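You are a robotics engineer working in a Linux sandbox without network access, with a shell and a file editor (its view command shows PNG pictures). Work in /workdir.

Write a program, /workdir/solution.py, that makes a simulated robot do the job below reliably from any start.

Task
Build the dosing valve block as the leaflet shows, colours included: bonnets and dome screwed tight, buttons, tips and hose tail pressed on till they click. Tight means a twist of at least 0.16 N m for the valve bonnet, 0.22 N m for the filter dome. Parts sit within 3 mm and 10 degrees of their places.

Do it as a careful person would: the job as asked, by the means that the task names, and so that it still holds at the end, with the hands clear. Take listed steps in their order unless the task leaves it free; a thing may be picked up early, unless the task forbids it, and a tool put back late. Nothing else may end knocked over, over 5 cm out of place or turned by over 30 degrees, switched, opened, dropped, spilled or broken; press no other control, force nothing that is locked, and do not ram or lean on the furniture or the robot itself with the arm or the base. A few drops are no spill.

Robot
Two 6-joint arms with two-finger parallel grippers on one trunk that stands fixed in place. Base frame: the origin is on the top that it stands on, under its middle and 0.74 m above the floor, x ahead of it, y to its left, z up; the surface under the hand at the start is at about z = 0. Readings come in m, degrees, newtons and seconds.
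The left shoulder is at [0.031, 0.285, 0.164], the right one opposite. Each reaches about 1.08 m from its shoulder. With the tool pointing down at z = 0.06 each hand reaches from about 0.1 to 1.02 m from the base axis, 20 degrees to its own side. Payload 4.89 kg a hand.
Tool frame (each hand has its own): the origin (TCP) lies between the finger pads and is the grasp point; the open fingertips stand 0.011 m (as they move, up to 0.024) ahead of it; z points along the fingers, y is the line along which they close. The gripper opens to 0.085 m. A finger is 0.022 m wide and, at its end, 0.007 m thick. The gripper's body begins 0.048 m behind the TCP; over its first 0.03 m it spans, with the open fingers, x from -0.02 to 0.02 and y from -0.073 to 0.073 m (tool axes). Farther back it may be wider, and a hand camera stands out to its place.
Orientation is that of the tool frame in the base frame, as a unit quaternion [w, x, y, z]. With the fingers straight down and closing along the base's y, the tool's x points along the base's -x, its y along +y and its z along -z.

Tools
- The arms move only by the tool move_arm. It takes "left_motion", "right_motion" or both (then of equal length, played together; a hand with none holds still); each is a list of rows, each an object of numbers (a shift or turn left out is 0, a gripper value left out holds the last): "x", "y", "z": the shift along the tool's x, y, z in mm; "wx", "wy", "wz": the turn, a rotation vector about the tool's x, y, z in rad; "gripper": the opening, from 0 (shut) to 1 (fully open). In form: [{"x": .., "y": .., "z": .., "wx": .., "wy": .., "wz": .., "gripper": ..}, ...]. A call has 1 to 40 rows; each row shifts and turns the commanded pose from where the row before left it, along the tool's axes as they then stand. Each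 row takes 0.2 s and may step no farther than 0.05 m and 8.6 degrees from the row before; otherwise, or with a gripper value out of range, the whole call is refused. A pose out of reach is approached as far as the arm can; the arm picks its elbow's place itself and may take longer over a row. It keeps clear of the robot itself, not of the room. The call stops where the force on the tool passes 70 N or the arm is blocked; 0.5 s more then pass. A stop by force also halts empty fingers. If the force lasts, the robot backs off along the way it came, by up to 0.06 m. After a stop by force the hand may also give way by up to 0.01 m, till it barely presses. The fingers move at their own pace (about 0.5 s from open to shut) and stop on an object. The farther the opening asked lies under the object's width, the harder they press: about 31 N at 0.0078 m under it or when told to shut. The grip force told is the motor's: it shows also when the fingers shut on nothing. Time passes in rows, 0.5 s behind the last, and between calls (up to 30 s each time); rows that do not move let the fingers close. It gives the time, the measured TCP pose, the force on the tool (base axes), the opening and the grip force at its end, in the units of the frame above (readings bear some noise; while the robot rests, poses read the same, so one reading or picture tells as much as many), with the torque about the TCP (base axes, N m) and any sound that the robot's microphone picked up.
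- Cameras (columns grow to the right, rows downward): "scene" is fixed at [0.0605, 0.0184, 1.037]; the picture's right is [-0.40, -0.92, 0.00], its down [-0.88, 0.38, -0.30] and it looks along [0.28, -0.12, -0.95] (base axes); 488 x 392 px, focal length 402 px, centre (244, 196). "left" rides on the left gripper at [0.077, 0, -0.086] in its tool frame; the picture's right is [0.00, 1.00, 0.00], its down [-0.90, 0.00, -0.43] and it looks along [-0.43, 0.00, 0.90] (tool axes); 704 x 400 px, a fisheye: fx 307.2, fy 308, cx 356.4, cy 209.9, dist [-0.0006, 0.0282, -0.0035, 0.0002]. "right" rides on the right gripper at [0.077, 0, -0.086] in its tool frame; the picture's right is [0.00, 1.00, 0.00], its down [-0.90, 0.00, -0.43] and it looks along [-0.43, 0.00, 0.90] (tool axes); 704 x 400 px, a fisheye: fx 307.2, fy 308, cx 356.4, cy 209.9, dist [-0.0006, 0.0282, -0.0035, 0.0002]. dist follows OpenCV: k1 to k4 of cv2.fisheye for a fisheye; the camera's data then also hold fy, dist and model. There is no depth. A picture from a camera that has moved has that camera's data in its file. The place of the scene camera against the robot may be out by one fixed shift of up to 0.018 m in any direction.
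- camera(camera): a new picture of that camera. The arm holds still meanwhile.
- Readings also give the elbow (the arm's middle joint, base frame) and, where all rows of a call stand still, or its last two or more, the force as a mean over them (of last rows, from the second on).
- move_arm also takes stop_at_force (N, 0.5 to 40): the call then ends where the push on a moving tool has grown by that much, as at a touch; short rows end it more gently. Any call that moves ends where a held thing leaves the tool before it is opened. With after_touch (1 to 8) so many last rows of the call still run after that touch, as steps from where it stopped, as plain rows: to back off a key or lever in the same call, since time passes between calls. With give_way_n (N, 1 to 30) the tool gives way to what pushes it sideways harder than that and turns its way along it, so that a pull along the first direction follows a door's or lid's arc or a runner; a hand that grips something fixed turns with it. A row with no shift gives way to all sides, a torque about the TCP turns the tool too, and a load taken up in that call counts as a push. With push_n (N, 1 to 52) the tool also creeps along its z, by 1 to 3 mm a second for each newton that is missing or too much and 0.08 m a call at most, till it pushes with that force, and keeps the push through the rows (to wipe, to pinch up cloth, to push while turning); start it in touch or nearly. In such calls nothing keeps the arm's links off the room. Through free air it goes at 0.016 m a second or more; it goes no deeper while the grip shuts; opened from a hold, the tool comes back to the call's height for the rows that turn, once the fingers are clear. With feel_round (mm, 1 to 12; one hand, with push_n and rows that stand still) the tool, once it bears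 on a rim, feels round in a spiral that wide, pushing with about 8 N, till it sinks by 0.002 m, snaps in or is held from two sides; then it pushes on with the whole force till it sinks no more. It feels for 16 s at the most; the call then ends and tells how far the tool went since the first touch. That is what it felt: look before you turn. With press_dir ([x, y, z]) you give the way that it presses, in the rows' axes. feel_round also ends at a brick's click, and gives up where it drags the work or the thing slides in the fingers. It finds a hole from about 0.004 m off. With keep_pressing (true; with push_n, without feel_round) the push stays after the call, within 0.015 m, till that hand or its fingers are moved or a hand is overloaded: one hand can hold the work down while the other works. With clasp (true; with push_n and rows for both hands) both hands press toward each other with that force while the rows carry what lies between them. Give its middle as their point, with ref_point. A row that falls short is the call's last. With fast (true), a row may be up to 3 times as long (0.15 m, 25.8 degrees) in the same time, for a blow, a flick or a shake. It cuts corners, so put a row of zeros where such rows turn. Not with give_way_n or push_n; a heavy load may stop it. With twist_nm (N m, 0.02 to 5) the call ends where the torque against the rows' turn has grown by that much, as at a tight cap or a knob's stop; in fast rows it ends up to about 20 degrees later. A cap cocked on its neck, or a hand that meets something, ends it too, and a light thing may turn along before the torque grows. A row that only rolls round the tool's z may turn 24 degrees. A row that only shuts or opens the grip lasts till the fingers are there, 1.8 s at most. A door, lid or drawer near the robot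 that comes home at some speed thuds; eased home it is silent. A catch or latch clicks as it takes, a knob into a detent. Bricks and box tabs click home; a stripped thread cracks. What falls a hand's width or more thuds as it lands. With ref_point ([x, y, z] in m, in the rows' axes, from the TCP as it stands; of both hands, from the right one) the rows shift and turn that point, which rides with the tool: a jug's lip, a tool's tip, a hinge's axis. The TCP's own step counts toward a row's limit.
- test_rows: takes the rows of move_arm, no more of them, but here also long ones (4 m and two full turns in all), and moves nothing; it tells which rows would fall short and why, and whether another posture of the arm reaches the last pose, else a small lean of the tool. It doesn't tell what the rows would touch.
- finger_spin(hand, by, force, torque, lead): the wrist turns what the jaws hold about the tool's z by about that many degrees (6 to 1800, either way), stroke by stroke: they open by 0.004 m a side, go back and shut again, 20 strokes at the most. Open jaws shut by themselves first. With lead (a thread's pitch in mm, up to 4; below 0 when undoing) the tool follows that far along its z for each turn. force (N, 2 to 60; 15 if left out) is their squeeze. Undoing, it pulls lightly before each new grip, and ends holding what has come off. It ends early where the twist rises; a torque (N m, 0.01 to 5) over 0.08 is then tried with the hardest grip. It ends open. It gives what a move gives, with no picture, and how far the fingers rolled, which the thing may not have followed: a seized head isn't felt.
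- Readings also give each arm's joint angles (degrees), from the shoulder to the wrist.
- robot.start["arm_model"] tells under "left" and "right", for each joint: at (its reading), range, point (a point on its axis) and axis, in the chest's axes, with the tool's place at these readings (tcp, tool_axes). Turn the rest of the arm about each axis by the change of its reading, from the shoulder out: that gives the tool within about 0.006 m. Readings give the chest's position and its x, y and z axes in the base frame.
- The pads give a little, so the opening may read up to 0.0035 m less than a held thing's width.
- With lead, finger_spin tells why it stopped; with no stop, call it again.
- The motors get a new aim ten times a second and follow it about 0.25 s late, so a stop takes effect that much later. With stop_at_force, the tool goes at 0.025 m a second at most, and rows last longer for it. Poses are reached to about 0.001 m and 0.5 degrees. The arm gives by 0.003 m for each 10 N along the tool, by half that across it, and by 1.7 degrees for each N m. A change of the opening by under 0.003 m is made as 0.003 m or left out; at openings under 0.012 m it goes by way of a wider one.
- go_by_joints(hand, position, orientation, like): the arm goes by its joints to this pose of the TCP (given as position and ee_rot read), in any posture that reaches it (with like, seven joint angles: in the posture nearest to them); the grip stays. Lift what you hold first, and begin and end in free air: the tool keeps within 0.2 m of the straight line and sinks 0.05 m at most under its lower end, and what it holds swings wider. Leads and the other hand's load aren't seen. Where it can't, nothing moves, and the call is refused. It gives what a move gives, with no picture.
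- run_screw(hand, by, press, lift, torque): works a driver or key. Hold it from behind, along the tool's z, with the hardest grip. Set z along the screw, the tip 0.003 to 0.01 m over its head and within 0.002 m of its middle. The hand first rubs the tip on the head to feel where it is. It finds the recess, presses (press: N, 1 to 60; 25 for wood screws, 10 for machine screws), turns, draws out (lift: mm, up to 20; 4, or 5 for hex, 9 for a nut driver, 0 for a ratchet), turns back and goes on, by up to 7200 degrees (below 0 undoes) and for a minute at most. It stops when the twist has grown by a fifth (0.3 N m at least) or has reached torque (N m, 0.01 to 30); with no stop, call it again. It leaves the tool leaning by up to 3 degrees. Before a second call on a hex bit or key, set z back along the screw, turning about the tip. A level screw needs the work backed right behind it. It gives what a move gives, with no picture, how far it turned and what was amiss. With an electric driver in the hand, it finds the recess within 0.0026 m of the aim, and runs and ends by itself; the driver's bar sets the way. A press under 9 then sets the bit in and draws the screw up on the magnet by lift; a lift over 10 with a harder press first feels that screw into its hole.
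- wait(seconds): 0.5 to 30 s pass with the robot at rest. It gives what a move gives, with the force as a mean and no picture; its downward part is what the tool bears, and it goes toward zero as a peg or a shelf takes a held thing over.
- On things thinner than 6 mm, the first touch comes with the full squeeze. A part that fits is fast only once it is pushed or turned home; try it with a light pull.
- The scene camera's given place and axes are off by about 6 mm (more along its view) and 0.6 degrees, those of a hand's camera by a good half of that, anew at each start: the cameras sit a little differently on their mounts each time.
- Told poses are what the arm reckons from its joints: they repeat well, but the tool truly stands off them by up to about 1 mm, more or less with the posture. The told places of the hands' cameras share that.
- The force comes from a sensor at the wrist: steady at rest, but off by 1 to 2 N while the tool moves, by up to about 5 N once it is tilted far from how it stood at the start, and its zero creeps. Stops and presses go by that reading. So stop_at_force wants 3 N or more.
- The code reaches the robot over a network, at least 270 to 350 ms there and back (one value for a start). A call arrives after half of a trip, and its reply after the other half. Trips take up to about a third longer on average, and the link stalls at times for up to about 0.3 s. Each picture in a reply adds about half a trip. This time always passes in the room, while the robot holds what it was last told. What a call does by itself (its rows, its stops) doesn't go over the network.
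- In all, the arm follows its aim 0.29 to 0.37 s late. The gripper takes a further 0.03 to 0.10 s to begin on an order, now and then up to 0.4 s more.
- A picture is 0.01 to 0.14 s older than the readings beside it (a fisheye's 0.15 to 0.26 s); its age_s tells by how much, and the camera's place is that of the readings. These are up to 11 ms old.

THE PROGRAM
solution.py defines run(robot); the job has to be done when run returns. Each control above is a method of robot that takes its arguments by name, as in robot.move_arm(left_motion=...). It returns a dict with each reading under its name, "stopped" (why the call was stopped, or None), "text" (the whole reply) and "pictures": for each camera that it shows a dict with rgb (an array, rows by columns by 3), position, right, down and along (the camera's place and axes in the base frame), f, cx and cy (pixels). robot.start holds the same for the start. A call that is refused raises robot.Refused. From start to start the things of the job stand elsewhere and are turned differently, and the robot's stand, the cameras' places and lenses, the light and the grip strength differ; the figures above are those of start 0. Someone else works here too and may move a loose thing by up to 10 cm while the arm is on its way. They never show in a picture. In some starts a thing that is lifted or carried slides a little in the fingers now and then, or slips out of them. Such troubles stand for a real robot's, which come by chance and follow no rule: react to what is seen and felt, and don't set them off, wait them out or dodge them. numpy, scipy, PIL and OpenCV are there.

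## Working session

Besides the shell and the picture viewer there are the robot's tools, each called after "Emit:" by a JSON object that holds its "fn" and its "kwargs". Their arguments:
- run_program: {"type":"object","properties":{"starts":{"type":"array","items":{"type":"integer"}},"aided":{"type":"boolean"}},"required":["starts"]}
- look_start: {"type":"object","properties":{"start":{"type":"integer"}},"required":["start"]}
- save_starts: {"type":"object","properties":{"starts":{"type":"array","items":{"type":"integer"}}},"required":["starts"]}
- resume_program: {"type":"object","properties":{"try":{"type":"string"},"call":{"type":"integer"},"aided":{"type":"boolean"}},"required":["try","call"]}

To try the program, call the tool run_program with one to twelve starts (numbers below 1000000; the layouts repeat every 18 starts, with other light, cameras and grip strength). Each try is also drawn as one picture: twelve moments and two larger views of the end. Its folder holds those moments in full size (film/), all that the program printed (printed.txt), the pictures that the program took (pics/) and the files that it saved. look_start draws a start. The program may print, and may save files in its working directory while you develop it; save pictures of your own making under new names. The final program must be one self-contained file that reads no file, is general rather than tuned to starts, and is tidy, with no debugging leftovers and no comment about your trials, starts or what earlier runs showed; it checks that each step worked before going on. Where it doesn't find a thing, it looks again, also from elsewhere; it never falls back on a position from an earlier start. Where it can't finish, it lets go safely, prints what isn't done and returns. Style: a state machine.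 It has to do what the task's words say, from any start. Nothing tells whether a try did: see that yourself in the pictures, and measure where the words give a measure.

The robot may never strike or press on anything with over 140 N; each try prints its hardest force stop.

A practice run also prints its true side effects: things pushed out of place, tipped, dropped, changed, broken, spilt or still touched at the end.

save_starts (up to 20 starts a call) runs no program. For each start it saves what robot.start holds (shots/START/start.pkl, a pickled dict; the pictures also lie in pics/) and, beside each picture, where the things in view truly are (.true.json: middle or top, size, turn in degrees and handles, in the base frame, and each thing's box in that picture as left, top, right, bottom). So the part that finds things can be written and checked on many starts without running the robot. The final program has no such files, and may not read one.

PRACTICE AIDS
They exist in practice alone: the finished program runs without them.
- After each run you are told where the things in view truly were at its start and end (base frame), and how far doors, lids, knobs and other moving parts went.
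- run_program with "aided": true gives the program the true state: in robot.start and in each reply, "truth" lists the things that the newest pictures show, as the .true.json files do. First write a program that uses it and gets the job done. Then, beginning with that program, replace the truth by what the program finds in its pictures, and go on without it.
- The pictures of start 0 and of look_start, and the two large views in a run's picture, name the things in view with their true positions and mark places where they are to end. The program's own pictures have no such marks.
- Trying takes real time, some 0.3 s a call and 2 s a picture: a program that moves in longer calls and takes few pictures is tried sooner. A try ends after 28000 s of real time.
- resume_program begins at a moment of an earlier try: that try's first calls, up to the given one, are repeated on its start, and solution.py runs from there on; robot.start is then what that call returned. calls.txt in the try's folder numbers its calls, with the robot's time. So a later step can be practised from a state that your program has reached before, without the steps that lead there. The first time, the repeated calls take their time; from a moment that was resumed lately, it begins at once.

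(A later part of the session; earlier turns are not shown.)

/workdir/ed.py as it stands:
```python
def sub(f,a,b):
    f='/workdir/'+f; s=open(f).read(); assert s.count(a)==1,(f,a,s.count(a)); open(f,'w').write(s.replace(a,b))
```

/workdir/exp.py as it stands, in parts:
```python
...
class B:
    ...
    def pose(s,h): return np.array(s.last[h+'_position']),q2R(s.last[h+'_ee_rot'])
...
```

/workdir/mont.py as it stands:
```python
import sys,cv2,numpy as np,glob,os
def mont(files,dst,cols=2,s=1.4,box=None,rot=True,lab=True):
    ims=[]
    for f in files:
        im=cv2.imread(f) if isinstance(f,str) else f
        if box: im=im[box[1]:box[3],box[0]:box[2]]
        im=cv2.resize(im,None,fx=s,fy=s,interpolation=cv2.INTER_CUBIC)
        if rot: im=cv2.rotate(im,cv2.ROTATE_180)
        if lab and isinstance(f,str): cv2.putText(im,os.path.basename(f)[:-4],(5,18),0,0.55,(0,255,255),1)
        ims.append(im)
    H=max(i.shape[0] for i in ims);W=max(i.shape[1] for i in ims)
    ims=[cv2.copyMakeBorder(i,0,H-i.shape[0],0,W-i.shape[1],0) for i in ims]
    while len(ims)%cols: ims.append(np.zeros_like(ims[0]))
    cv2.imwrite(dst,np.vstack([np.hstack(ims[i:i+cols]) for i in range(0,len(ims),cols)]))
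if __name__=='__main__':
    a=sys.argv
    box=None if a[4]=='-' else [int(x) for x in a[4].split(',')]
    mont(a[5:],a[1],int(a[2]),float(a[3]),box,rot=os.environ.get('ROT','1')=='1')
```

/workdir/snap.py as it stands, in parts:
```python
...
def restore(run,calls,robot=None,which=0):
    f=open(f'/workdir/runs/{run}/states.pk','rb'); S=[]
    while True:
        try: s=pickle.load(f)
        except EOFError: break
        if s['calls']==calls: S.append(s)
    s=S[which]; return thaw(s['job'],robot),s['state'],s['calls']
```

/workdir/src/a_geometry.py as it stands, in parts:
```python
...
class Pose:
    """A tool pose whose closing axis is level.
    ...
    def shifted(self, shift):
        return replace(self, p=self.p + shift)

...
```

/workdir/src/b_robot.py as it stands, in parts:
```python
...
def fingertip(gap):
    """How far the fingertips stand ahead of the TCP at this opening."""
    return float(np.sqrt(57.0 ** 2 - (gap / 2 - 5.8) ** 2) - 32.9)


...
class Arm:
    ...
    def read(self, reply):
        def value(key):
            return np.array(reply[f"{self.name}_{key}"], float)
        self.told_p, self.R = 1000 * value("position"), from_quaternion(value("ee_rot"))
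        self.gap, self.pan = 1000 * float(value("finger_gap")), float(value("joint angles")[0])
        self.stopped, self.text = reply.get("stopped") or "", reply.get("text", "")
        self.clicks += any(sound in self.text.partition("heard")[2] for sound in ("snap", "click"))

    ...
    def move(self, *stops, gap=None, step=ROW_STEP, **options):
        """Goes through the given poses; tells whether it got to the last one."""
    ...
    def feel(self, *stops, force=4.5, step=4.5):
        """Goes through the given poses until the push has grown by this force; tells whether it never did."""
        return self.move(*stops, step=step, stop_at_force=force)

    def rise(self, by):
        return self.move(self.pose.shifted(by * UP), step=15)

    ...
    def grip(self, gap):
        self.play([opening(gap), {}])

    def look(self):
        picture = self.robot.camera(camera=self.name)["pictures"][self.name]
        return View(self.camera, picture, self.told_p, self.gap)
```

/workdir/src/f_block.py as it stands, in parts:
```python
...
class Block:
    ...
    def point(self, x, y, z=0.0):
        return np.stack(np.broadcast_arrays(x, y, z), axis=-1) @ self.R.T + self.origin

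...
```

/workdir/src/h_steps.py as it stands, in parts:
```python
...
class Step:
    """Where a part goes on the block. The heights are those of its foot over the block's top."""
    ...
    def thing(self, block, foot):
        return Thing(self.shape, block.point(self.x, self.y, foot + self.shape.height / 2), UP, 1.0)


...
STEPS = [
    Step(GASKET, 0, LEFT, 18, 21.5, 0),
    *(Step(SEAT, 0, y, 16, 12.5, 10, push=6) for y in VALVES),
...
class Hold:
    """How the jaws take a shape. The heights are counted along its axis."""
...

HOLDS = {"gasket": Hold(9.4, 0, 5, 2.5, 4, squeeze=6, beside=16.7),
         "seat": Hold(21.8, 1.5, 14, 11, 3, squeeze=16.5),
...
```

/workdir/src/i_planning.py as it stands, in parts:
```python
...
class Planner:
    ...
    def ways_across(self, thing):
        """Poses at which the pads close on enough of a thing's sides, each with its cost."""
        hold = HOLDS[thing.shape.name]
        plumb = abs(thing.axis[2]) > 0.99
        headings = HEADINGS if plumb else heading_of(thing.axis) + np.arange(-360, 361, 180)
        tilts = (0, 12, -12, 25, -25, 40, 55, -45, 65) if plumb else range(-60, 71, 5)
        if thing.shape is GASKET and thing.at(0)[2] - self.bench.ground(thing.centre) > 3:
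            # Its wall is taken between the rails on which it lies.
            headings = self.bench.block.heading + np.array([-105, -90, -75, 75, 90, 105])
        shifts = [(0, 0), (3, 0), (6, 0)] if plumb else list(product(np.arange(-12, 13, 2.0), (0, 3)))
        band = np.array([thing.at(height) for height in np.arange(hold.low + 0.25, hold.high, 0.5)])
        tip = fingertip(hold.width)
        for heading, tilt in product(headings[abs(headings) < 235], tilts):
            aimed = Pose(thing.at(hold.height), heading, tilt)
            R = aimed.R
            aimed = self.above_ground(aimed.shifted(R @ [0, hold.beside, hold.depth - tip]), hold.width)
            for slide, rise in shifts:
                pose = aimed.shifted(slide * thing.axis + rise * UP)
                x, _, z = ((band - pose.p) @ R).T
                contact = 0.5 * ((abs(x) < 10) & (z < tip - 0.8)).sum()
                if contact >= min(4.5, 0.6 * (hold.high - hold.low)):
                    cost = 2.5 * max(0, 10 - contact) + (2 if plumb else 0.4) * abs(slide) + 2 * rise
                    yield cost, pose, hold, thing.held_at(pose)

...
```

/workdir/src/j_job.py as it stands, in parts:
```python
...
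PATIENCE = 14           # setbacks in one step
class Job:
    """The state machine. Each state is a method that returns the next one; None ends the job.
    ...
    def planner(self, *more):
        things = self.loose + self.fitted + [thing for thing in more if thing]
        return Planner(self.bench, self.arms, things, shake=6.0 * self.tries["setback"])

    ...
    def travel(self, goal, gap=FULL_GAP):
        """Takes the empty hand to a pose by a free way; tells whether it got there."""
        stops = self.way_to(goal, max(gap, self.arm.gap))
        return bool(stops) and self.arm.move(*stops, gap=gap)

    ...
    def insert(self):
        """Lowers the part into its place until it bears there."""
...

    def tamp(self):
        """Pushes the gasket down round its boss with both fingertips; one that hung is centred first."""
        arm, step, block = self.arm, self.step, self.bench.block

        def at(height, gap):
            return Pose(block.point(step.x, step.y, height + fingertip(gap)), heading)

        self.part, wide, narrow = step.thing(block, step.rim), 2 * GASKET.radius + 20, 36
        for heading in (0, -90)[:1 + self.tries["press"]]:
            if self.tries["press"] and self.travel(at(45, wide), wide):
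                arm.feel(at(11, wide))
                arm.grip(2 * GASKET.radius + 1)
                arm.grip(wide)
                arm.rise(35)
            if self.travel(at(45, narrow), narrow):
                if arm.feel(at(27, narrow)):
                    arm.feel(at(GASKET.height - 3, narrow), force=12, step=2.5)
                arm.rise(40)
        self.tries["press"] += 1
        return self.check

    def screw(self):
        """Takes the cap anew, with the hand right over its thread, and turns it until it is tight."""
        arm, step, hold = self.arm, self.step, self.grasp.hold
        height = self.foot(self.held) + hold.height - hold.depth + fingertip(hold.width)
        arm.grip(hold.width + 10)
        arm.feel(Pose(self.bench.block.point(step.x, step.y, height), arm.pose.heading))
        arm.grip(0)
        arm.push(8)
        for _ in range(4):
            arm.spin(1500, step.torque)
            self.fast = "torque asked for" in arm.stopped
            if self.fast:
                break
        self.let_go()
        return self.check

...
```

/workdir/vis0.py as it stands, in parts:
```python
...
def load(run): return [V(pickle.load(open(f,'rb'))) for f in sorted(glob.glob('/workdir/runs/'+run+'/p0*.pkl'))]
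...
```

```bash
cd /workdir && sed -n 20,46p e7.py | cut -c1-260; for k in 0 1 4 5; do echo "-- $k"; grep -v " pic " runs/007_start$k/log.txt | head -16 | cut -c1-150 | sed "s/{'stop_at_force': \([0-9.]*\)}/f\1/; s/move_a r//"; done; grep -n "gasket" -A9 runs/006_start0/log.txt | grep -v " pic " | head -30 | cut -c1-140
```

```text
        a.move(a.pose.at_height(max(170,a.pose.p[2])),P.at_height(170),P.shifted(UP*50),gap=min(85,w+16)); pic(a,name+' hover')
        a.move(P,step=20); a.grip(0 if gap is None else gap); pic(a,name+' gripped'); a.move(P.shifted(UP*50),step=20); pic(a,name+' lifted')
        return P
    def put(name,P,z0,dxy,zrim,zend,w,h=0):
        k=P.p[2]-z0; T=Pose(A(B[0]+dxy[0],B[1]+dxy[1],zrim+k)+offs[a.name],h); H=max(170,zrim+k+15,125+k)
        a.move(a.pose.at_height(H),T.at_height(H),T.shifted(UP*6)); pic(a,name+' over')
        a.move(T.at_height(zend+k-4),stop_at_force=5,step=4)
        log('==',name,'bottom at %.1f'%(a.p[2]-k),'expected',zend); pic(a,name+' in'); return k
    def away(w,name):
        a.grip(min(85,w+14)); a.move(a.pose.shifted(UP*50),step=25); pic(a,name+' done')
    def press(n,k,name,**kw):
        a.play([{}]*8,push_n=n,**kw); a.adopt(); log('==',name,'pressed',n,'bottom at %.1f'%(a.p[2]-k))
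    def simple(name,xy,z0,ztip,w,dxy,zrim,zend,gap=None,push=0):
        P=pick(name,xy,ztip,w,gap); k=put(name,P,z0,dxy,zrim,zend,w)
        if a.p[2]-k>zrim-1.5 and zend<zrim-3 and not push: press(10,k,name,feel_round=3)
        if push: press(push,k,name); pic(a,name+' pressed')
        away(w,name)
    def gasket(h,ztip,gap,dy=0,w=43):
        P=Pose(A(255,-165,ztip+fingertip(gap))+S+dy*level(h+90),h); a.move(P.at_height(170),P.shifted(UP*10),gap=w+12); a.move(P); pic(a,'down'); a.grip(gap); pic(a,'gripped'); a.move(P.shifted(UP*30),step=10); pic(a,'lifted')
        kk=P.p[2]-16; T=Pose(B+[0,90,18+kk]+dy*level(h+90),h); a.move(a.pose.at_height(120),T.at_height(120),T.shifted(UP*3)); pic(a,'over')
        a.move(T.shifted(-UP*20),stop_at_force=3,step=4); log('== bottom',a.p[2]-kk); pic(a,'in'); a.grip(w+5); pic(a,'open'); a.move(a.pose.shifted(UP*50)); pic(a,'done')
    if k==0: gasket(0,11.5,41)
    if k==1: gasket(90,11,41)
    if k==4: gasket(90,11,36)
    if k==5: gasket(90,14,6,dy=16.7,w=6)
    if k==3:
        use('left'); simple('nozzle',(385,115),9,31,22,(-52,0),43,26)
-- 0
#1 3/3s move_a l [479.7 500.1 360.2] F [-0.3 -0.3  0.1] Tz -0.01 g 85.2/0   
#2 7/7s  [ 254.7 -164.    43.8] F [0.3 0.1 0.1] Tz 0.01 g 55.2/0   
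#3 10/8s  [ 254.9 -164.8   33.9] F [ 0.2  0.  -0.2] Tz 0.02 g 55.2/0   
#5 17/10s  [ 255.  -164.8   34. ] F [ 0.2  0.  -0.2] Tz 0.02 g 41.3/1   
#7 27/13s  [ 255.1 -164.9   63.5] F [-0.2  0.1 -0.4] Tz 0.01 g 41.5/0   
#9 40/17s  [424.7  -4.8  81.1] F [ 0.  -0.3 -0.1] Tz -0.01 g 41.3/0   
#11 47/20s  [425.2  -4.7  65.1] F [0.1 0.  1.3] Tz 0.01 g 41.3/0 f3 stopped in row 7 (right hand): TOUCH 
== bottom 47.428137856070286
#13 56/22s  [425.2  -4.7  65.1] F [0.1 0.1 0.5] Tz -0.01 g 48.0/0   
#15 60/24s  [424.9  -4.7 114.8] F [ 0.  -0.1  0. ] Tz -0.02 g 48.0/0   
-- 1
#1 2/2s move_a l [479.9 499.7 360.5] F [ 0.2 -0.2 -0.1] Tz -0.02 g 85.1/0   
#2 8/7s  [ 255.  -115.1   43.2] F [-0.1  0.  -0.3] Tz 0.02 g 55.0/0   
#3 11/9s  [ 255.2 -115.    33.5] F [0.2 0.4 0.2] Tz 0.02 g 55.0/0   
#5 20/11s  [ 255.2 -115.    33.6] F [-0.2  0.3  0.9] Tz 0.03 g 41.3/0   
#7 29/14s  [ 255.  -115.    62.8] F [ 0.1  0.2 -0.6] Tz 0.01 g 41.6/1   
#9 44/18s  [423.9  45.4  80.5] F [0.4 0.3 0.5] Tz 0.01 g 41.3/0   
#11 52/21s  [424.8  45.3  64.7] F [0.4 0.  1.2] Tz 0.02 g 41.3/0 f3 stopped in row 7 (right hand): TOUCH 
== bottom 47.528137856070266
#13 60/24s  [424.8  45.2  64.6] F [0.3 0.1 0.2] Tz 0.02 g 48.0/0   
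#15 64/26s  [425.1  45.4 114.6] F [-0.1 -0.1 -0.1] Tz 0.00 g 48.0/0   
-- 4
#1 2/2s move_a l [479.7 500.1 360. ] F [ 0.3 -0.1 -0.1] Tz -0.01 g 85.2/0   
#2 8/7s  [254.8 -65.1  44.7] F [-0.1  0.2  0.4] Tz 0.02 g 55.2/0   
#3 10/9s  [254.5 -65.2  33.9] F [-0.1 -0.1  0.5] Tz 0.02 g 55.2/0   
#5 19/11s  [254.5 -65.2  34. ] F [0.  0.2 1.2] Tz 0.01 g 36.4/0   
#7 29/13s  [254.5 -65.1  63.6] F [-0.2  0.1 -0.2] Tz -0.02 g 36.0/0   
#9 39/18s  [424.9  95.2  82.3] F [-0.1  0.4  0.6] Tz 0.02 g 36.0/0   
#11 47/21s  [424.9  95.4  65.7] F [0.2 0.1 1.7] Tz 0.03 g 36.0/0 f3 stopped in row 7 (right hand): TOUCH 
== bottom 47.920919547822976
#13 56/23s  [424.8  95.3  65.7] F [0.  0.3 0.5] Tz 0.02 g 48.0/0   
#15 60/25s  [425.   95.2 115.4] F [-0.1  0.3 -0.7] Tz -0.01 g 48.0/0   
-- 5
#1 4/3s move_a l [479.4 500.2 361. ] F [ 0.3  0.2 -0.2] Tz 0.01 g 85.1/0   
#2 9/8s  [ 238.3 -165.2   47.9] F [-0.5  0.3  0. ] Tz 0.02 g 18.0/0   
#3 12/9s  [ 238.5 -165.1   38.5] F [-0.1 -0.1  0.7] Tz 0.02 g 18.0/0   
#5 18/11s  [ 238.5 -165.1   38.5] F [-0.3 -0.2  1. ] Tz 0.02 g 9.2/22   
#7 25/14s  [ 238.2 -165.    68. ] F [ 0.3 -0.1 -0.8] Tz -0.01 g 9.2/23   
#9 35/18s  [407.1  -4.4  86.8] F [-0.1  0.   0.5] Tz 0.00 g 9.2/23   
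#11 41/20s  [408.4  -4.8  84.9] F [ 1.2 -0.4  1.4] Tz 0.00 g 9.2/23 f3 stopped in row 3 (right hand): TOUCH 
== bottom 62.86881346748516
#13 50/22s  [408.2  -4.8  84.9] F [ 0.1 -0.7  0.6] Tz 0.01 g 11.2/0   
#15 56/25s  [408.3  -5.  135. ] F [ 0.4 -0.2 -0.7] Tz -0.01 g 11.2/0   
```

```bash
cd /workdir && python - <<'E'
import sys; sys.path.insert(0,'/workdir')
import pickle,cv2,glob
from mont import mont
ims=[]
for run,ids in (('005_start1',(8,9,10,11,13,14)),('007_start0',(1,2,3,4,5,7)),('007_start4',(1,2,3,4,5,7))):
  if not glob.glob('/workdir/runs/'+run): run=glob.glob('/workdir/runs/'+run[:4]+'*')[0].split('/')[-1]
  for i in ids:
    rec=pickle.load(open(f'/workdir/runs/{run}/p{i:03d}.pkl','rb'))
    im=cv2.rotate(cv2.resize(rec[1]['rgb'][120:320,256:456,::-1],None,fx=1.1,fy=1.1,interpolation=cv2.INTER_CUBIC),cv2.ROTATE_180); cv2.putText(im,rec[3] if len(rec)>3 else '',(3,14),0,.45,(0,255,255),1); ims.append(im)
mont(ims,'/workdir/v/a.png',6,1,rot=False)
E
```

```text
(no output)
```

View /workdir/v/a.png

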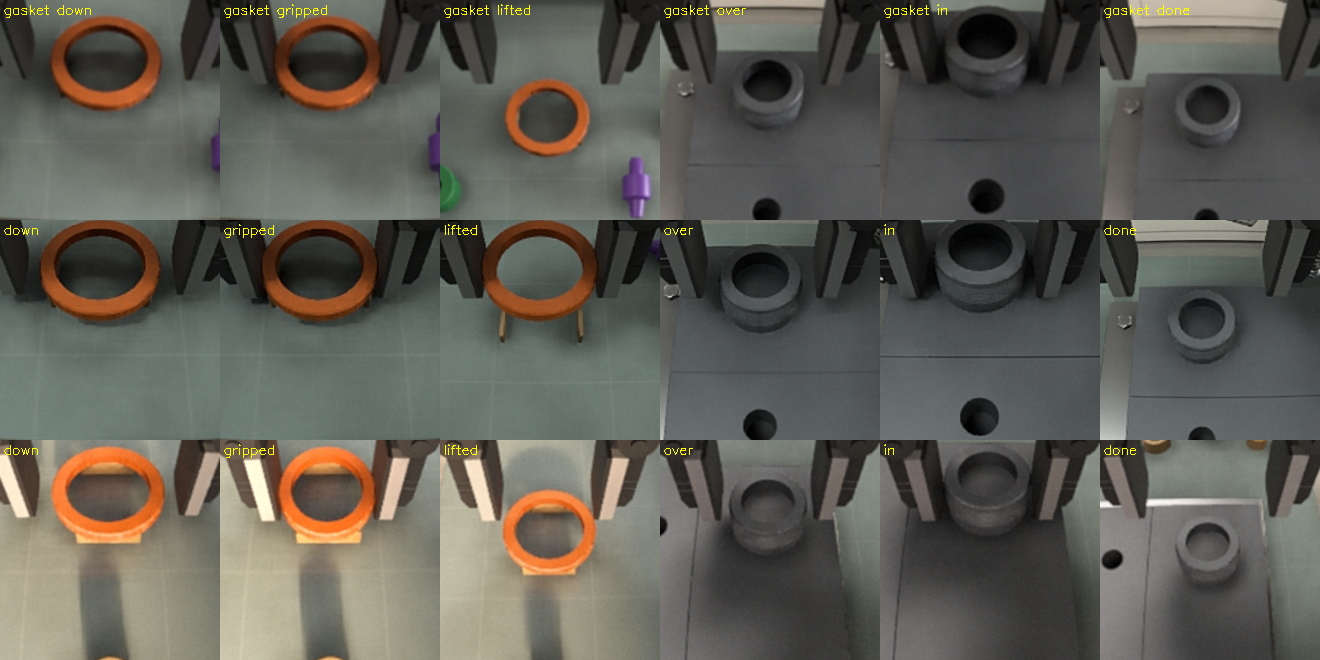

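```bash
cd /workdir && python - <<'E'
from ed import sub
f='src/j_job.py'
s=open(f).read(); a=s.index("    def tamp(self):"); b=s.index("    def screw(self):")
s=s[:a]+'''    def tamp(self):
        """Levels the gasket with the top of its boss, and pushes it down with a fingertip on either side."""
        arm, step, block = self.arm, self.step, self.bench.block

        def at(height, gap):
            return Pose(block.point(step.x, step.y, height + fingertip(gap)), heading)

        self.part, over, beside = step.thing(block, step.rim), 23, 33
        for heading in ((0, -90), (-45, 45), (-90, 0))[self.tries["press"] % 3]:
            if self.travel(at(step.rim + 20, over), over):
                arm.feel(at(step.rim - 1, over), force=6, step=3)
                arm.move(at(step.rim + 9, beside), gap=beside, step=4)
                down = arm.feel(at(GASKET.height + 1, beside), force=10, step=2.5)
                arm.rise(35)
                if down:
                    break
        self.tries["press"] += 1
        return self.check

'''+s[b:]
open(f,'w').write(s)
sub('src/h_steps.py','"gasket": Hold(9.4, 0, 5, 2.5, 4, squeeze=6, beside=16.7)','"gasket": Hold(9.4, 0, 5, 2.5, 0.9, squeeze=6, beside=16.7)')
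sub('src/h_steps.py',"Step(GASKET, 0, LEFT, 18, 21.5, 0)","Step(GASKET, 0, LEFT, 18, 18.5, 0)")
sub('src/i_planning.py',"if contact >= min(4.5, 0.6 * (hold.high - hold.low)):","if contact >= min(4.5, 0.5 * (hold.high - hold.low)):")
sub('src/i_planning.py',"cost = 2.5 * max(0, 10 - contact)","cost = 2.5 * max(0, 10 - contact)")
E
cat > cfg.py <<'E'
STOP=1; PATIENCE=4
_rise=Arm.rise
def _r(s,by):
    r=_rise(s,by)
    if s.robot.tag in('0 insert','0 tamp'): s.look()
    return r
Arm.rise=_r
_plan=Job.plan
def plan(s): return s.finish if s.tries['press'] else _plan(s)
Job.plan=plan
def AFTER(job,R):
    if not job.done: return
    arm=job.arm; p=Pose(job.bench.block.point(0,LEFT,8+fingertip(31))); job.travel(p.shifted(30*UP),45); arm.feel(p); arm.grip(25); arm.grip(45); arm.rise(30)
E
cat > t34.py <<'E'
from t31 import *
exec(open('snap.py').read())
job,n,c=restore('010_start5',51,None,1); print(n)
g=job.planner().plan(job.part,job.step); print(g.pose,g.goal,g.pose.p[2]-fingertip(9.4),job.part.at(0))
E
export OMP_NUM_THREADS=1; python t34.py; cp devsol.py solution.py
```

```text
plan
Pose(p=array([ 270.72, -160.92,   41.31]), heading=np.float64(-74.9647773061691), tilt=0) Pose(p=array([424.9 ,  11.72,  86.76]), heading=np.int64(0), tilt=8.567875777163403e-06) 17.2216105957529 [ 254.59 -165.26   15.62]
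```

```bash
cd /workdir; cat cfg.py; cat devsol.py; wc -l src/*.py; ls runs | tail -20
```

```text
STOP=1; PATIENCE=4
_rise=Arm.rise
def _r(s,by):
    r=_rise(s,by)
    if s.robot.tag in('0 insert','0 tamp'): s.look()
    return r
Arm.rise=_r
_plan=Job.plan
def plan(s): return s.finish if s.tries['press'] else _plan(s)
Job.plan=plan
def AFTER(job,R):
    if not job.done: return
    arm=job.arm; p=Pose(job.bench.block.point(0,LEFT,8+fingertip(31))); job.travel(p.shifted(30*UP),45); arm.feel(p); arm.grip(25); arm.grip(45); arm.rise(30)
import sys,glob,traceback,io; sys.path.insert(0,'/workdir')
from dev import *
exec(compile(''.join(open(f).read() for f in sorted(glob.glob('/workdir/src/*.py'))),'SRC','exec'))
STOP=99; RESUME=None; AFTER=None; BEFORE=None
exec(open('/workdir/cfg.py').read())
exec(open('/workdir/snap.py').read())
def T(t): return 'None' if not t else '%s %s %s l%.1f h%.0f s%.2f'%(t.shape.paint,t.shape.name,np.round(t.centre,1),t.lean,heading_of(t.axis),t.score)
def P(p): return '%s h%.0f t%.1f'%(np.round(p.p,1),p.heading,p.tilt)
def spy(cls,name,fmt):
    f=getattr(cls,name)
    def g(s,*a,**k):
        t0=time.process_time(); r=f(s,*a,**k); log('   ',name,fmt(s,a,r),'cpu%.1f'%(time.process_time()-t0)); return r
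    setattr(cls,name,g)
spy(Finder,'examine',lambda s,a,r:T(r)+(' snug %.2f n%d'%(s.snugness(r),len(s.views)) if r else ''))
spy(Finder,'follow',lambda s,a,r:T(r)+' d%s snug %.2f'%(np.round(r.centre-a[0].centre,1),s.snugness(r)))
spy(Finder,'in_hand',lambda s,a,r:'%s d%s turn%s s%.2f snug %.2f'%(r.shape.name,np.round((r.centre-a[0].centre)@a[1],1),np.round(np.degrees(np.cross(a[0].axis,r.axis))@a[1],1),r.score,s.snugness(r)))
def ip(s,a,r):
    if not r: return str(a[0])+' None'
    return '%s %s lean %.1f s%.2f snug %.2f'%(a[0],np.round(r.centre-a[0].thing(s.bench.block,a[0].home).centre,1),r.lean,r.score,s.snugness(r))
spy(Finder,'in_place',ip)
spy(Finder,'block_now',lambda s,a,r:'%s %.2f snug %.2f'%(np.round(r.origin,2),r.heading,s.snugness(Landmarks(GASKET,r.origin,r.R[:,0]))))
spy(Finder,'survey',lambda s,a,r:''.join('\n      '+T(t) for t in r))
def run(robot):
    R=Rec(robot); trail=[]
    if RESUME:
        job,n,calls=restore(*RESUME,R); state=getattr(job,n); R.calls=calls; log('resumed',RESUME,n)
    else: job=Job(R); state=job.survey
    try:
        if BEFORE: state=BEFORE(job,R) or state
        while state and len(job.done)<STOP:
            n=state.__name__; st=str(job.step) if job.to_do else 'end'; R.tag=f'{len(job.done)} {n}'; log('==',n,st,dict(job.tries) or '')
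            pickle.dump(dict(calls=R.calls,state=n,progress=len(job.done),bench=job.bench and (job.bench.block.origin,job.bench.block.heading,job.bench.leaflet.origin,job.bench.leaflet.heading),cams={a.name:a.camera.__dict__ for a in job.arms},
                loose=[(SHAPES.index(t.shape),t.centre,t.axis,t.score) for t in job.loose],part=job.part and (SHAPES.index(job.part.shape),job.part.centre,job.part.axis,job.part.score),
                held=job.grasp and (SHAPES.index(job.grasp.held.shape),job.grasp.held.centre,job.grasp.held.axis,1.),pic=R.n,job=freeze(job)),open('states.pk','ab'))
            sb=job.tries['setback']; t0=time.process_time(); state=state()
            if n=='plan': g=job.grasp; log('    ',*((g.arm.name,P(g.pose),'open %.0f'%g.opening,'>',P(g.goal),'STAGED' if g.staged else '') if g else ('NO PLAN',)),'cpu%.1f'%(time.process_time()-t0))
            if job.tries['setback']>sb or n in('search','shove'): trail.append(f'{len(job.done)}:{n}')
        if AFTER: AFTER(job,R)
    except Exception:
        log(traceback.format_exc()); print(traceback.format_exc()[-500:])
    print('done',len(job.done),'t%.0f cpu%.0f'%(R.last['time_s'],time.process_time()),' '.join(trail[:14]))
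  132 src/a_geometry.py
  200 src/b_robot.py
  146 src/c_camera.py
  144 src/d_shapes.py
   51 src/e_parts.py
  249 src/f_block.py
  203 src/g_finding.py
   74 src/h_steps.py
  275 src/i_planning.py
  460 src/j_job.py
 1934 total
007_start5
008_start0
008_start1
009_start10
009_start11
009_start12
009_start13
009_start14
009_start2
009_start3
009_start5
009_start6
009_start7
009_start8
009_start9
010_start10
010_start14
010_start5
010_start6
010_start8
```

```bash
cd /workdir; cat src/j_job.py
```

```text
# ---------------------------------------------------------------- the job

# Poses (x, y on the arm's own side, z, tilt) from which an arm sees its half of the table.
SWEEP = [(450, 330, 210, -12), (380, 330, 200, 10), (290, 330, 190, 28),
         (290, 110, 190, 28), (380, 110, 200, 10), (450, 110, 210, -12)]
SWEEP_SHIFTS = [(0, 0, 0), (-20, 70, 10), (0, -70, 20)]
# Poses (x, y, z from the block's origin, heading, tilt) from which a camera is calibrated.
CALIBRATION = [(35, 0, 87, 0, -20), (-10, 0, 77, 0, 0), (-65, 0, 67, 0, 25),
               (-35, 35, 67, -80, 45), (-35, -35, 67, 80, 45)]
PATIENCE = 14           # setbacks in one step


class Job:
    """The state machine. Each state is a method that returns the next one; None ends the job.

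    survey > choose > (inspect) > plan > approach > pick > carry > aim > insert > (screw, press) > check > choose ...
    A part that can't be fitted as it lies goes from aim to set_down and is taken anew;
    one that isn't where it was goes to search, and one that can't be taken to shove.
    """

    def __init__(self, robot):
        self.arms = [Arm(robot, "right"), Arm(robot, "left")]
        self.arm = self.arms[0]     # the one at work; the other is parked
        self.bench = None
        self.done = set()           # of the steps
        self.tries = Counter()      # in this step, by kind
        self.loose = []             # the parts on the bench, but for the one that is worked on
        self.mirages = []           # matches that a closer look didn't bear out
        self.part = self.grasp = self.last_seen = None
        self.fast = False           # whether the part has clicked home or is screwed tight

    def run(self):
        state = self.survey
        while state:
            state = state()

    # ------------------------------------------------------------ what the states share

    @property
    def to_do(self):
        return [step for step in STEPS if step not in self.done]

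    @property
    def step(self):
        return self.to_do[0]

    @property
    def fitted(self):
        return [step.thing(self.bench.block, step.home) for step in STEPS if step in self.done]

    @property
    def holding(self):
        return self.grasp is not None and self.grasp.hold.bears_out(self.arm.gap)

    @property
    def held(self):
        return self.grasp.held.carried_by(self.arm)

    def foot(self, thing):
        """The height of a thing's foot over the block's top."""
        return thing.at(0)[2] - self.bench.block.origin[2]

    def missing(self):
        """How many of each shape are still needed and not known to lie anywhere."""
        return Counter(step.shape for step in self.to_do) - Counter(thing.shape for thing in self.loose)

    def planner(self, *more):
        things = self.loose + self.fitted + [thing for thing in more if thing]
        return Planner(self.bench, self.arms, things, shake=6.0 * self.tries["setback"])

    def finder(self, views, *more):
        screens = [thing for thing in (*self.loose, *self.fitted, *more) if thing.score > LIKELY]
        return Finder(self.bench, views, screens)

    def setback(self, state):
        self.tries["setback"] += 1
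        return state if self.tries["setback"] < PATIENCE else self.finish

    def way_to(self, goal, gap, held=None):
        """The stops of a free way to a pose that the arm can follow; None if there is none."""
        for _ in range(4):
            stops = self.planner(self.part).route(self.arm, goal, gap, held)
            if not stops or self.arm.reaches(*stops):
                return stops
        return None

    def travel(self, goal, gap=FULL_GAP):
        """Takes the empty hand to a pose by a free way; tells whether it got there."""
        stops = self.way_to(goal, max(gap, self.arm.gap))
        return bool(stops) and self.arm.move(*stops, gap=gap)

    def park(self):
        arm = self.arm
        if not arm.parked and not (self.bench and self.travel(arm.rest, arm.gap)):
            arm.move(arm.pose.at_height(max(250, arm.pose.p[2])), arm.rest)

    def use(self, arm):
        if arm is not self.arm:
            self.park()
            self.arm = arm

    def use_arm_near(self, point):
        if self.arm.side * (point[1] + 30) < -150:
            self.use(next(arm for arm in self.arms if arm is not self.arm))

    def look_at(self, thing, directions):
        """Pictures of a thing from about the given directions."""
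        views = []
        for direction in directions:
            poses = islice(self.planner(self.part).viewpoints(self.arm, thing, direction), 8)
            if any(self.travel(pose) for pose in poses):
                views.append(self.arm.look())
        return views

    def sweep(self):
        """Pictures of the whole table, from other places each time."""
        shift, views = SWEEP_SHIFTS[self.tries["sweep"] % len(SWEEP_SHIFTS)], []
        self.tries["sweep"] += 1
        for arm in sorted(self.arms, key=lambda arm: arm is not self.arm):
            self.use(arm)
            for x, y, z, tilt in SWEEP:
                pose = Pose((np.array([x, y, z], float) + shift) * [1, arm.side, 1], 0, tilt)
                if self.travel(pose, 0) if self.bench else arm.move(pose, gap=0):
                    views.append(arm.look())
        return views

    def calibrate(self, arm, block):
        """Calibrates an arm's camera; gives the block as that arm sees it, or None."""
        self.use(arm)
        poses, views = [Pose(block.point(x, y, z), heading, tilt) for x, y, z, heading, tilt in CALIBRATION], []
        arm.move(arm.pose.at_height(max(210, arm.pose.p[2])), poses[0].at_height(210), gap=FULL_GAP)
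        for pose in poses:
            arm.move(pose)
            views.append(arm.look())
        block = calibrate(arm.camera, views, block)
        if block:
            balance_white(arm.camera, views, block)
        arm.adopt()
        arm.move(poses[1], poses[1].at_height(210))
        return block

    def let_go(self):
        self.arm.grip(self.grasp.width + 8)
        self.arm.rise(HOVER + 5)
        self.grasp = None

    # ------------------------------------------------------------ states: finding

    def survey(self):
        """Calibrates both cameras on the block, and maps the bench and the parts."""
        if self.tries["sweep"] == len(SWEEP_SHIFTS):
            return self.finish
        self.arms[1].move(self.arms[1].rest)
        views = self.sweep()
        rough = find_block(views)
        blocks = {arm: rough and self.calibrate(arm, rough) for arm in reversed(self.arms)}
        if not all(blocks.values()):
            return self.survey
        block = blocks[self.arms[0]]
        for arm in self.arms:
            arm.camera.offset = block.origin - blocks[arm].origin
            arm.adopt()
        for view in views:
            view.update()
        self.bench = Bench(block, find_leaflet([view for view in views if view.eye[0] > 300], block))
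        self.bench.find_props(views)
        self.loose = Finder(self.bench, views).survey(self.missing(), [])
        self.tries.clear()
        return self.choose

    def choose(self):
        """Takes up the part for the next step."""
        if not self.to_do:
            return self.finish
        candidates = [thing for thing in self.loose if thing.shape is self.step.shape]
        if not candidates:
            return self.search
        self.part = max(candidates, key=lambda thing: min(thing.score, SURE) - thing.lean / 500)
        self.loose.remove(self.part)
        return self.plan if self.part.score > SURE and self.part.lean < 1 else self.inspect

    def inspect(self):
        """Looks at the part from close by and from several sides."""
        part = self.part
        self.use_arm_near(part.centre)
        front = self.bench.block.heading + 180
        if 25 < part.lean < 155:
            ends = [sign * level(heading_of(part.axis)) for sign in (1, -1)]
            directions = [UP + 0.3 * level(front), *(UP + 1.1 * end for end in ends)]
        else:
            directions = [UP + 0.8 * level(front + turn) for turn in (-50, 50)]
        finder = self.finder(self.look_at(part, directions))
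        self.part = seen = finder.examine(part.shape, part.centre, 30)
        if seen and seen.score > LIKELY and finder.snugness(seen) > 0.25 and not any(map(seen.overlaps, self.fitted)):
            self.loose = [thing for thing in self.loose if not (thing.overlaps(seen) and thing.score < seen.score)]
            return self.plan
        self.part, self.last_seen = None, part.centre
        self.mirages.append(replace(part, score=0))
        return self.setback(self.choose)

    def search(self):
        """Looks for the missing parts: around where one was last, and then all over."""
        self.part = None
        if self.last_seen is not None:
            area = Thing(AREA, np.append(self.last_seen[:2], self.bench.ground(self.last_seen) + 10), UP)
            self.last_seen = None
            self.use_arm_near(area.centre)
            views = self.look_at(area, [UP + 0.5 * level(heading) for heading in (100, 180, -100)])
            mirages = [thing for thing in self.mirages if thing.shape.paint in GREYS and self.tries["search"]]
            self.tries["search"] += 1
            found = self.finder(views).survey(self.missing(), self.loose + self.fitted + mirages)
            self.loose += [thing for thing in found if thing.score > LIKELY]
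            return self.choose
        if self.tries["sweep"] == len(SWEEP_SHIFTS):
            return self.finish
        views, self.loose = self.sweep(), []
        self.loose = self.finder(views).survey(self.missing(), self.fitted)
        return self.choose

    # ------------------------------------------------------------ states: taking

    def plan(self):
        self.grasp = self.planner().plan(self.part, self.step)
        return self.approach if self.grasp else self.setback(self.shove)

    def shove(self):
        """Pushes a part that the jaws can't get round into the open."""
        for arm, start, end in islice(self.planner().shoves(self.part), 3):
            self.use(arm)
            if self.travel(start.shifted(HOVER * UP), 0) and arm.reaches(start, end):
                if arm.feel(start):
                    arm.feel(end, step=3)
                self.part = replace(self.part, centre=self.part.centre + (arm.p - start.p) * [0.75, 0.75, 0])
                arm.rise(HOVER)
                break
        return self.inspect

    def approach(self):
        """Brings the open jaws over the part, and makes sure that it is still there."""
        grasp, self.grasp = self.grasp, None
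        self.use(grasp.arm)
        if not self.travel(grasp.pose.shifted(HOVER * UP), grasp.opening):
            return self.setback(self.plan)
        self.arm.reaches(grasp.pose, grasp.pose.at_height(180), grasp.goal.at_height(180), grasp.goal)
        if self.arm.bars(grasp.pose) or self.arm.bars(grasp.goal):
            return self.plan
        finder = self.finder([self.arm.look()])
        seen = finder.follow(self.part)
        if seen.score + finder.snugness(seen) < 0.55:
            return self.setback(self.inspect)
        shift, turn = seen.centre - self.part.centre, angle_between(seen.axis, self.part.axis)
        self.part = seen
        if np.linalg.norm(shift) > 3 or turn > 6:
            return self.setback(self.plan)
        self.grasp = replace(grasp, pose=grasp.pose.shifted(shift * [1, 1, 0]))
        return self.pick

    def pick(self):
        """Takes the part; a cap that sits on its thread is undone first."""
        arm, grasp = self.arm, self.grasp
        arm.feel(grasp.pose.shifted(30 * UP), grasp.pose)
        if np.linalg.norm(arm.p - grasp.pose.p) > 1.2:
            arm.feel(grasp.pose, step=1.5)
        if arm.p[2] < grasp.pose.p[2] + 2.5:
            arm.grip(grasp.hold.squeeze)
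        if not self.holding:
            self.arm.grip(grasp.opening)
            self.arm.rise(HOVER)
            self.grasp = None
            return self.setback(self.inspect)
        held = self.part.held_at(arm)
        held.centre[1] = -grasp.hold.beside
        held.axis = unit(held.axis * ([0, 1, 0] if grasp.by_the_ends else [1, 0, 1]))
        if self.step.torque and self.part.overlaps(self.step.thing(self.bench.block, self.step.home)):
            arm.spin(-1800, 2 * self.step.torque)
            arm.grip(0)
        grasp.held, self.part = held, None
        arm.rise(HOVER)
        return self.carry

    def carry(self):
        """Takes the part to over its place, or to over the spot where it is to be set down."""
        grasp, step = self.grasp, self.step
        if not self.holding:
            return self.lost
        goal = grasp.goal.shifted((CLEAR if grasp.staged else CLEAR + step.rim - step.caught) * UP)
        stops = self.way_to(goal, grasp.width, grasp.held)
        arrived = bool(stops) and self.arm.move(*stops, step=30)
        if not self.holding:
            return self.lost
        return self.aim if arrived else self.setback(self.put_aside)

    def lost(self):
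        """The part has left the jaws."""
        self.last_seen, self.grasp = self.held.centre, None
        self.arm.rise(20)
        return self.setback(self.search)

    def put_aside(self):
        """Finds a spot on the mat for a held part that can't be fitted as it is held."""
        grasp, planner = replace(self.grasp, pose=self.arm.pose), self.planner()
        for upright in (True, False):
            if not upright or grasp.rights and grasp.held.shape.name not in TOPPLING:
                for goal, _ in planner.ways_down(grasp, upright):
                    self.grasp = replace(grasp, goal=goal, staged=True)
                    return self.carry
        return self.finish

    def set_down(self):
        arm, grasp = self.arm, self.grasp
        spot = grasp.held.carried_by(grasp.goal)
        tilt = grasp.slant if spot.lean < 45 else grasp.goal.tilt
        axis = Pose(spot.centre, grasp.goal.heading, tilt).R @ grasp.held.axis
        self.part = resting(spot.shape, np.append(spot.centre[:2], self.bench.ground(spot.centre)), axis)
        pose = grasp.pose_for(self.part.centre, grasp.goal.heading, tilt)
        if arm.feel(pose.shifted(5 * UP)):
            arm.feel(pose.shifted(-6 * UP), force=3.5, step=1.5)
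        self.let_go()
        return self.inspect

    # ------------------------------------------------------------ states: fitting

    def aim(self):
        """Sees how the part sits in the jaws, and where the block is from here."""
        arm, grasp = self.arm, self.grasp
        view = arm.look()
        seen = Finder(self.bench, [view]).in_hand(self.held, arm.R)
        if seen.score > DOUBTFUL:
            grasp.held = seen.held_at(arm)
        if grasp.staged:
            return self.set_down
        self.bench.block = self.finder([view], replace(self.held, score=1)).block_now()
        return self.insert if grasp.rights else self.setback(self.put_aside)

    def insert(self):
        """Lowers the part into its place until it bears there."""
        arm, grasp, step = self.arm, self.grasp, self.step

        def at(foot):
            return grasp.pose_for(step.thing(self.bench.block, foot).centre, grasp.goal.heading, grasp.slant)

        def stuck():
            return self.holding and self.foot(self.held) > step.caught + 1

        arm.clicks = 0
        self.tries["insert"] += 1
        if arm.feel(at(step.rim + 12), at(step.rim + 4)):
            arm.feel(at(step.home - 2), step=2.5)
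        if stuck():
            arm.feel(at(step.home - 2), force=8, step=1.5)
        if stuck() and step.shape.name not in YIELDING:
            arm.push(9, feel_round=3)
        if stuck():
            arm.move(at(step.rim + CLEAR), step=10)
            return self.setback(self.aim if self.tries["insert"] % 2 else self.put_aside)
        if self.holding and step.push and not arm.clicks:
            way = self.foot(self.held) - step.home + step.push / 2
            arm.feel(arm.pose.shifted(-way * UP), force=step.push, step=1.2)
        if self.holding and step.torque:
            return self.screw
        self.let_go()
        self.fast = arm.clicks > 0
        if step.shape is GASKET:
            return self.tamp
        return self.press if step.clicks and not self.fast else self.check

    def tamp(self):
        """Levels the gasket with the top of its boss, and pushes it down with a fingertip on either side."""
        arm, step, block = self.arm, self.step, self.bench.block

        def at(height, gap):
            return Pose(block.point(step.x, step.y, height + fingertip(gap)), heading)

        self.part, over, beside = step.thing(block, step.rim), 23, 33
        for heading in ((0, -90), (-45, 45), (-90, 0))[self.tries["press"] % 3]:
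            if self.travel(at(step.rim + 20, over), over):
                arm.feel(at(step.rim - 1, over), force=6, step=3)
                arm.move(at(step.rim + 9, beside), gap=beside, step=4)
                down = arm.feel(at(GASKET.height + 1, beside), force=10, step=2.5)
                arm.rise(35)
                if down:
                    break
        self.tries["press"] += 1
        return self.check

    def screw(self):
        """Takes the cap anew, with the hand right over its thread, and turns it until it is tight."""
        arm, step, hold = self.arm, self.step, self.grasp.hold
        height = self.foot(self.held) + hold.height - hold.depth + fingertip(hold.width)
        arm.grip(hold.width + 10)
        arm.feel(Pose(self.bench.block.point(step.x, step.y, height), arm.pose.heading))
        arm.grip(0)
        arm.push(8)
        for _ in range(4):
            arm.spin(1500, step.torque)
            self.fast = "torque asked for" in arm.stopped
            if self.fast:
                break
        self.let_go()
        return self.check

    def press(self):
        """Presses the part home from above with shut fingers."""
        arm, step = self.arm, self.step
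        top = Pose(self.bench.block.point(step.x, step.y, step.home + step.shape.height + fingertip(0)))
        self.part, arm.clicks = step.thing(self.bench.block, step.caught), 0
        self.tries["press"] += 1
        if self.travel(top.shifted(25 * UP), 0):
            arm.feel(top.shifted(-3 * UP), step=2.5)
            arm.push(24 + 8 * self.tries["press"] if step.clicks else 12)
            arm.rise(30)
        self.fast = self.fast or arm.clicks > 0
        return self.check

    def check(self):
        """Looks whether the part sits where it should; if not, it is pressed or fitted anew."""
        step, block = self.step, self.bench.block
        self.part = place = step.thing(block, step.home)
        views = self.look_at(place, [UP + 1.1 * level(block.heading + 180 + 40 * (-1) ** k * (k > 0))
                                     for k in range(1 + 2 * bool(self.tries["check"]))])
        self.tries["check"] += 1
        self.part = self.finder(views, *block.marks).in_place(step)
        seated = self.part and self.foot(self.part) < step.home + 2 and self.part.lean < 6
        if seated and (self.fast or not step.torque and (not step.clicks or self.tries["press"] > 1)):
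            self.done.add(step)
            self.part, self.fast = None, False
            self.tries.clear()
            return self.choose
        if not seated and len(views) < 2:
            return self.setback(self.check)
        if step.shape is GASKET and self.tries["press"] < 3:
            return self.setback(self.tamp)
        if not self.part:
            self.strike_off_lost(views)
            self.last_seen = place.centre
            return self.setback(self.search)
        return self.setback(self.press if step.push and self.tries["press"] < 3 else self.plan)

    def strike_off_lost(self, views):
        """Takes back the steps whose parts have come out together with the missing one."""
        for step in [step for step in STEPS[::-1] if step in self.done and step.place == self.step.place]:
            self.done.remove(step)
            if self.finder(views, *self.bench.block.marks).in_place(step):
                self.done.add(step)
                break

    def finish(self):
        """Lets go of what is held, parks the arms and tells what isn't done."""
        if self.holding:
            self.arm.feel(self.arm.pose.at_height(self.bench.table))
            self.let_go()
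        self.park()
        if self.to_do:
            print("Not done:", ", ".join(map(str, self.to_do)))


def run(robot):
    Job(robot).run()
```

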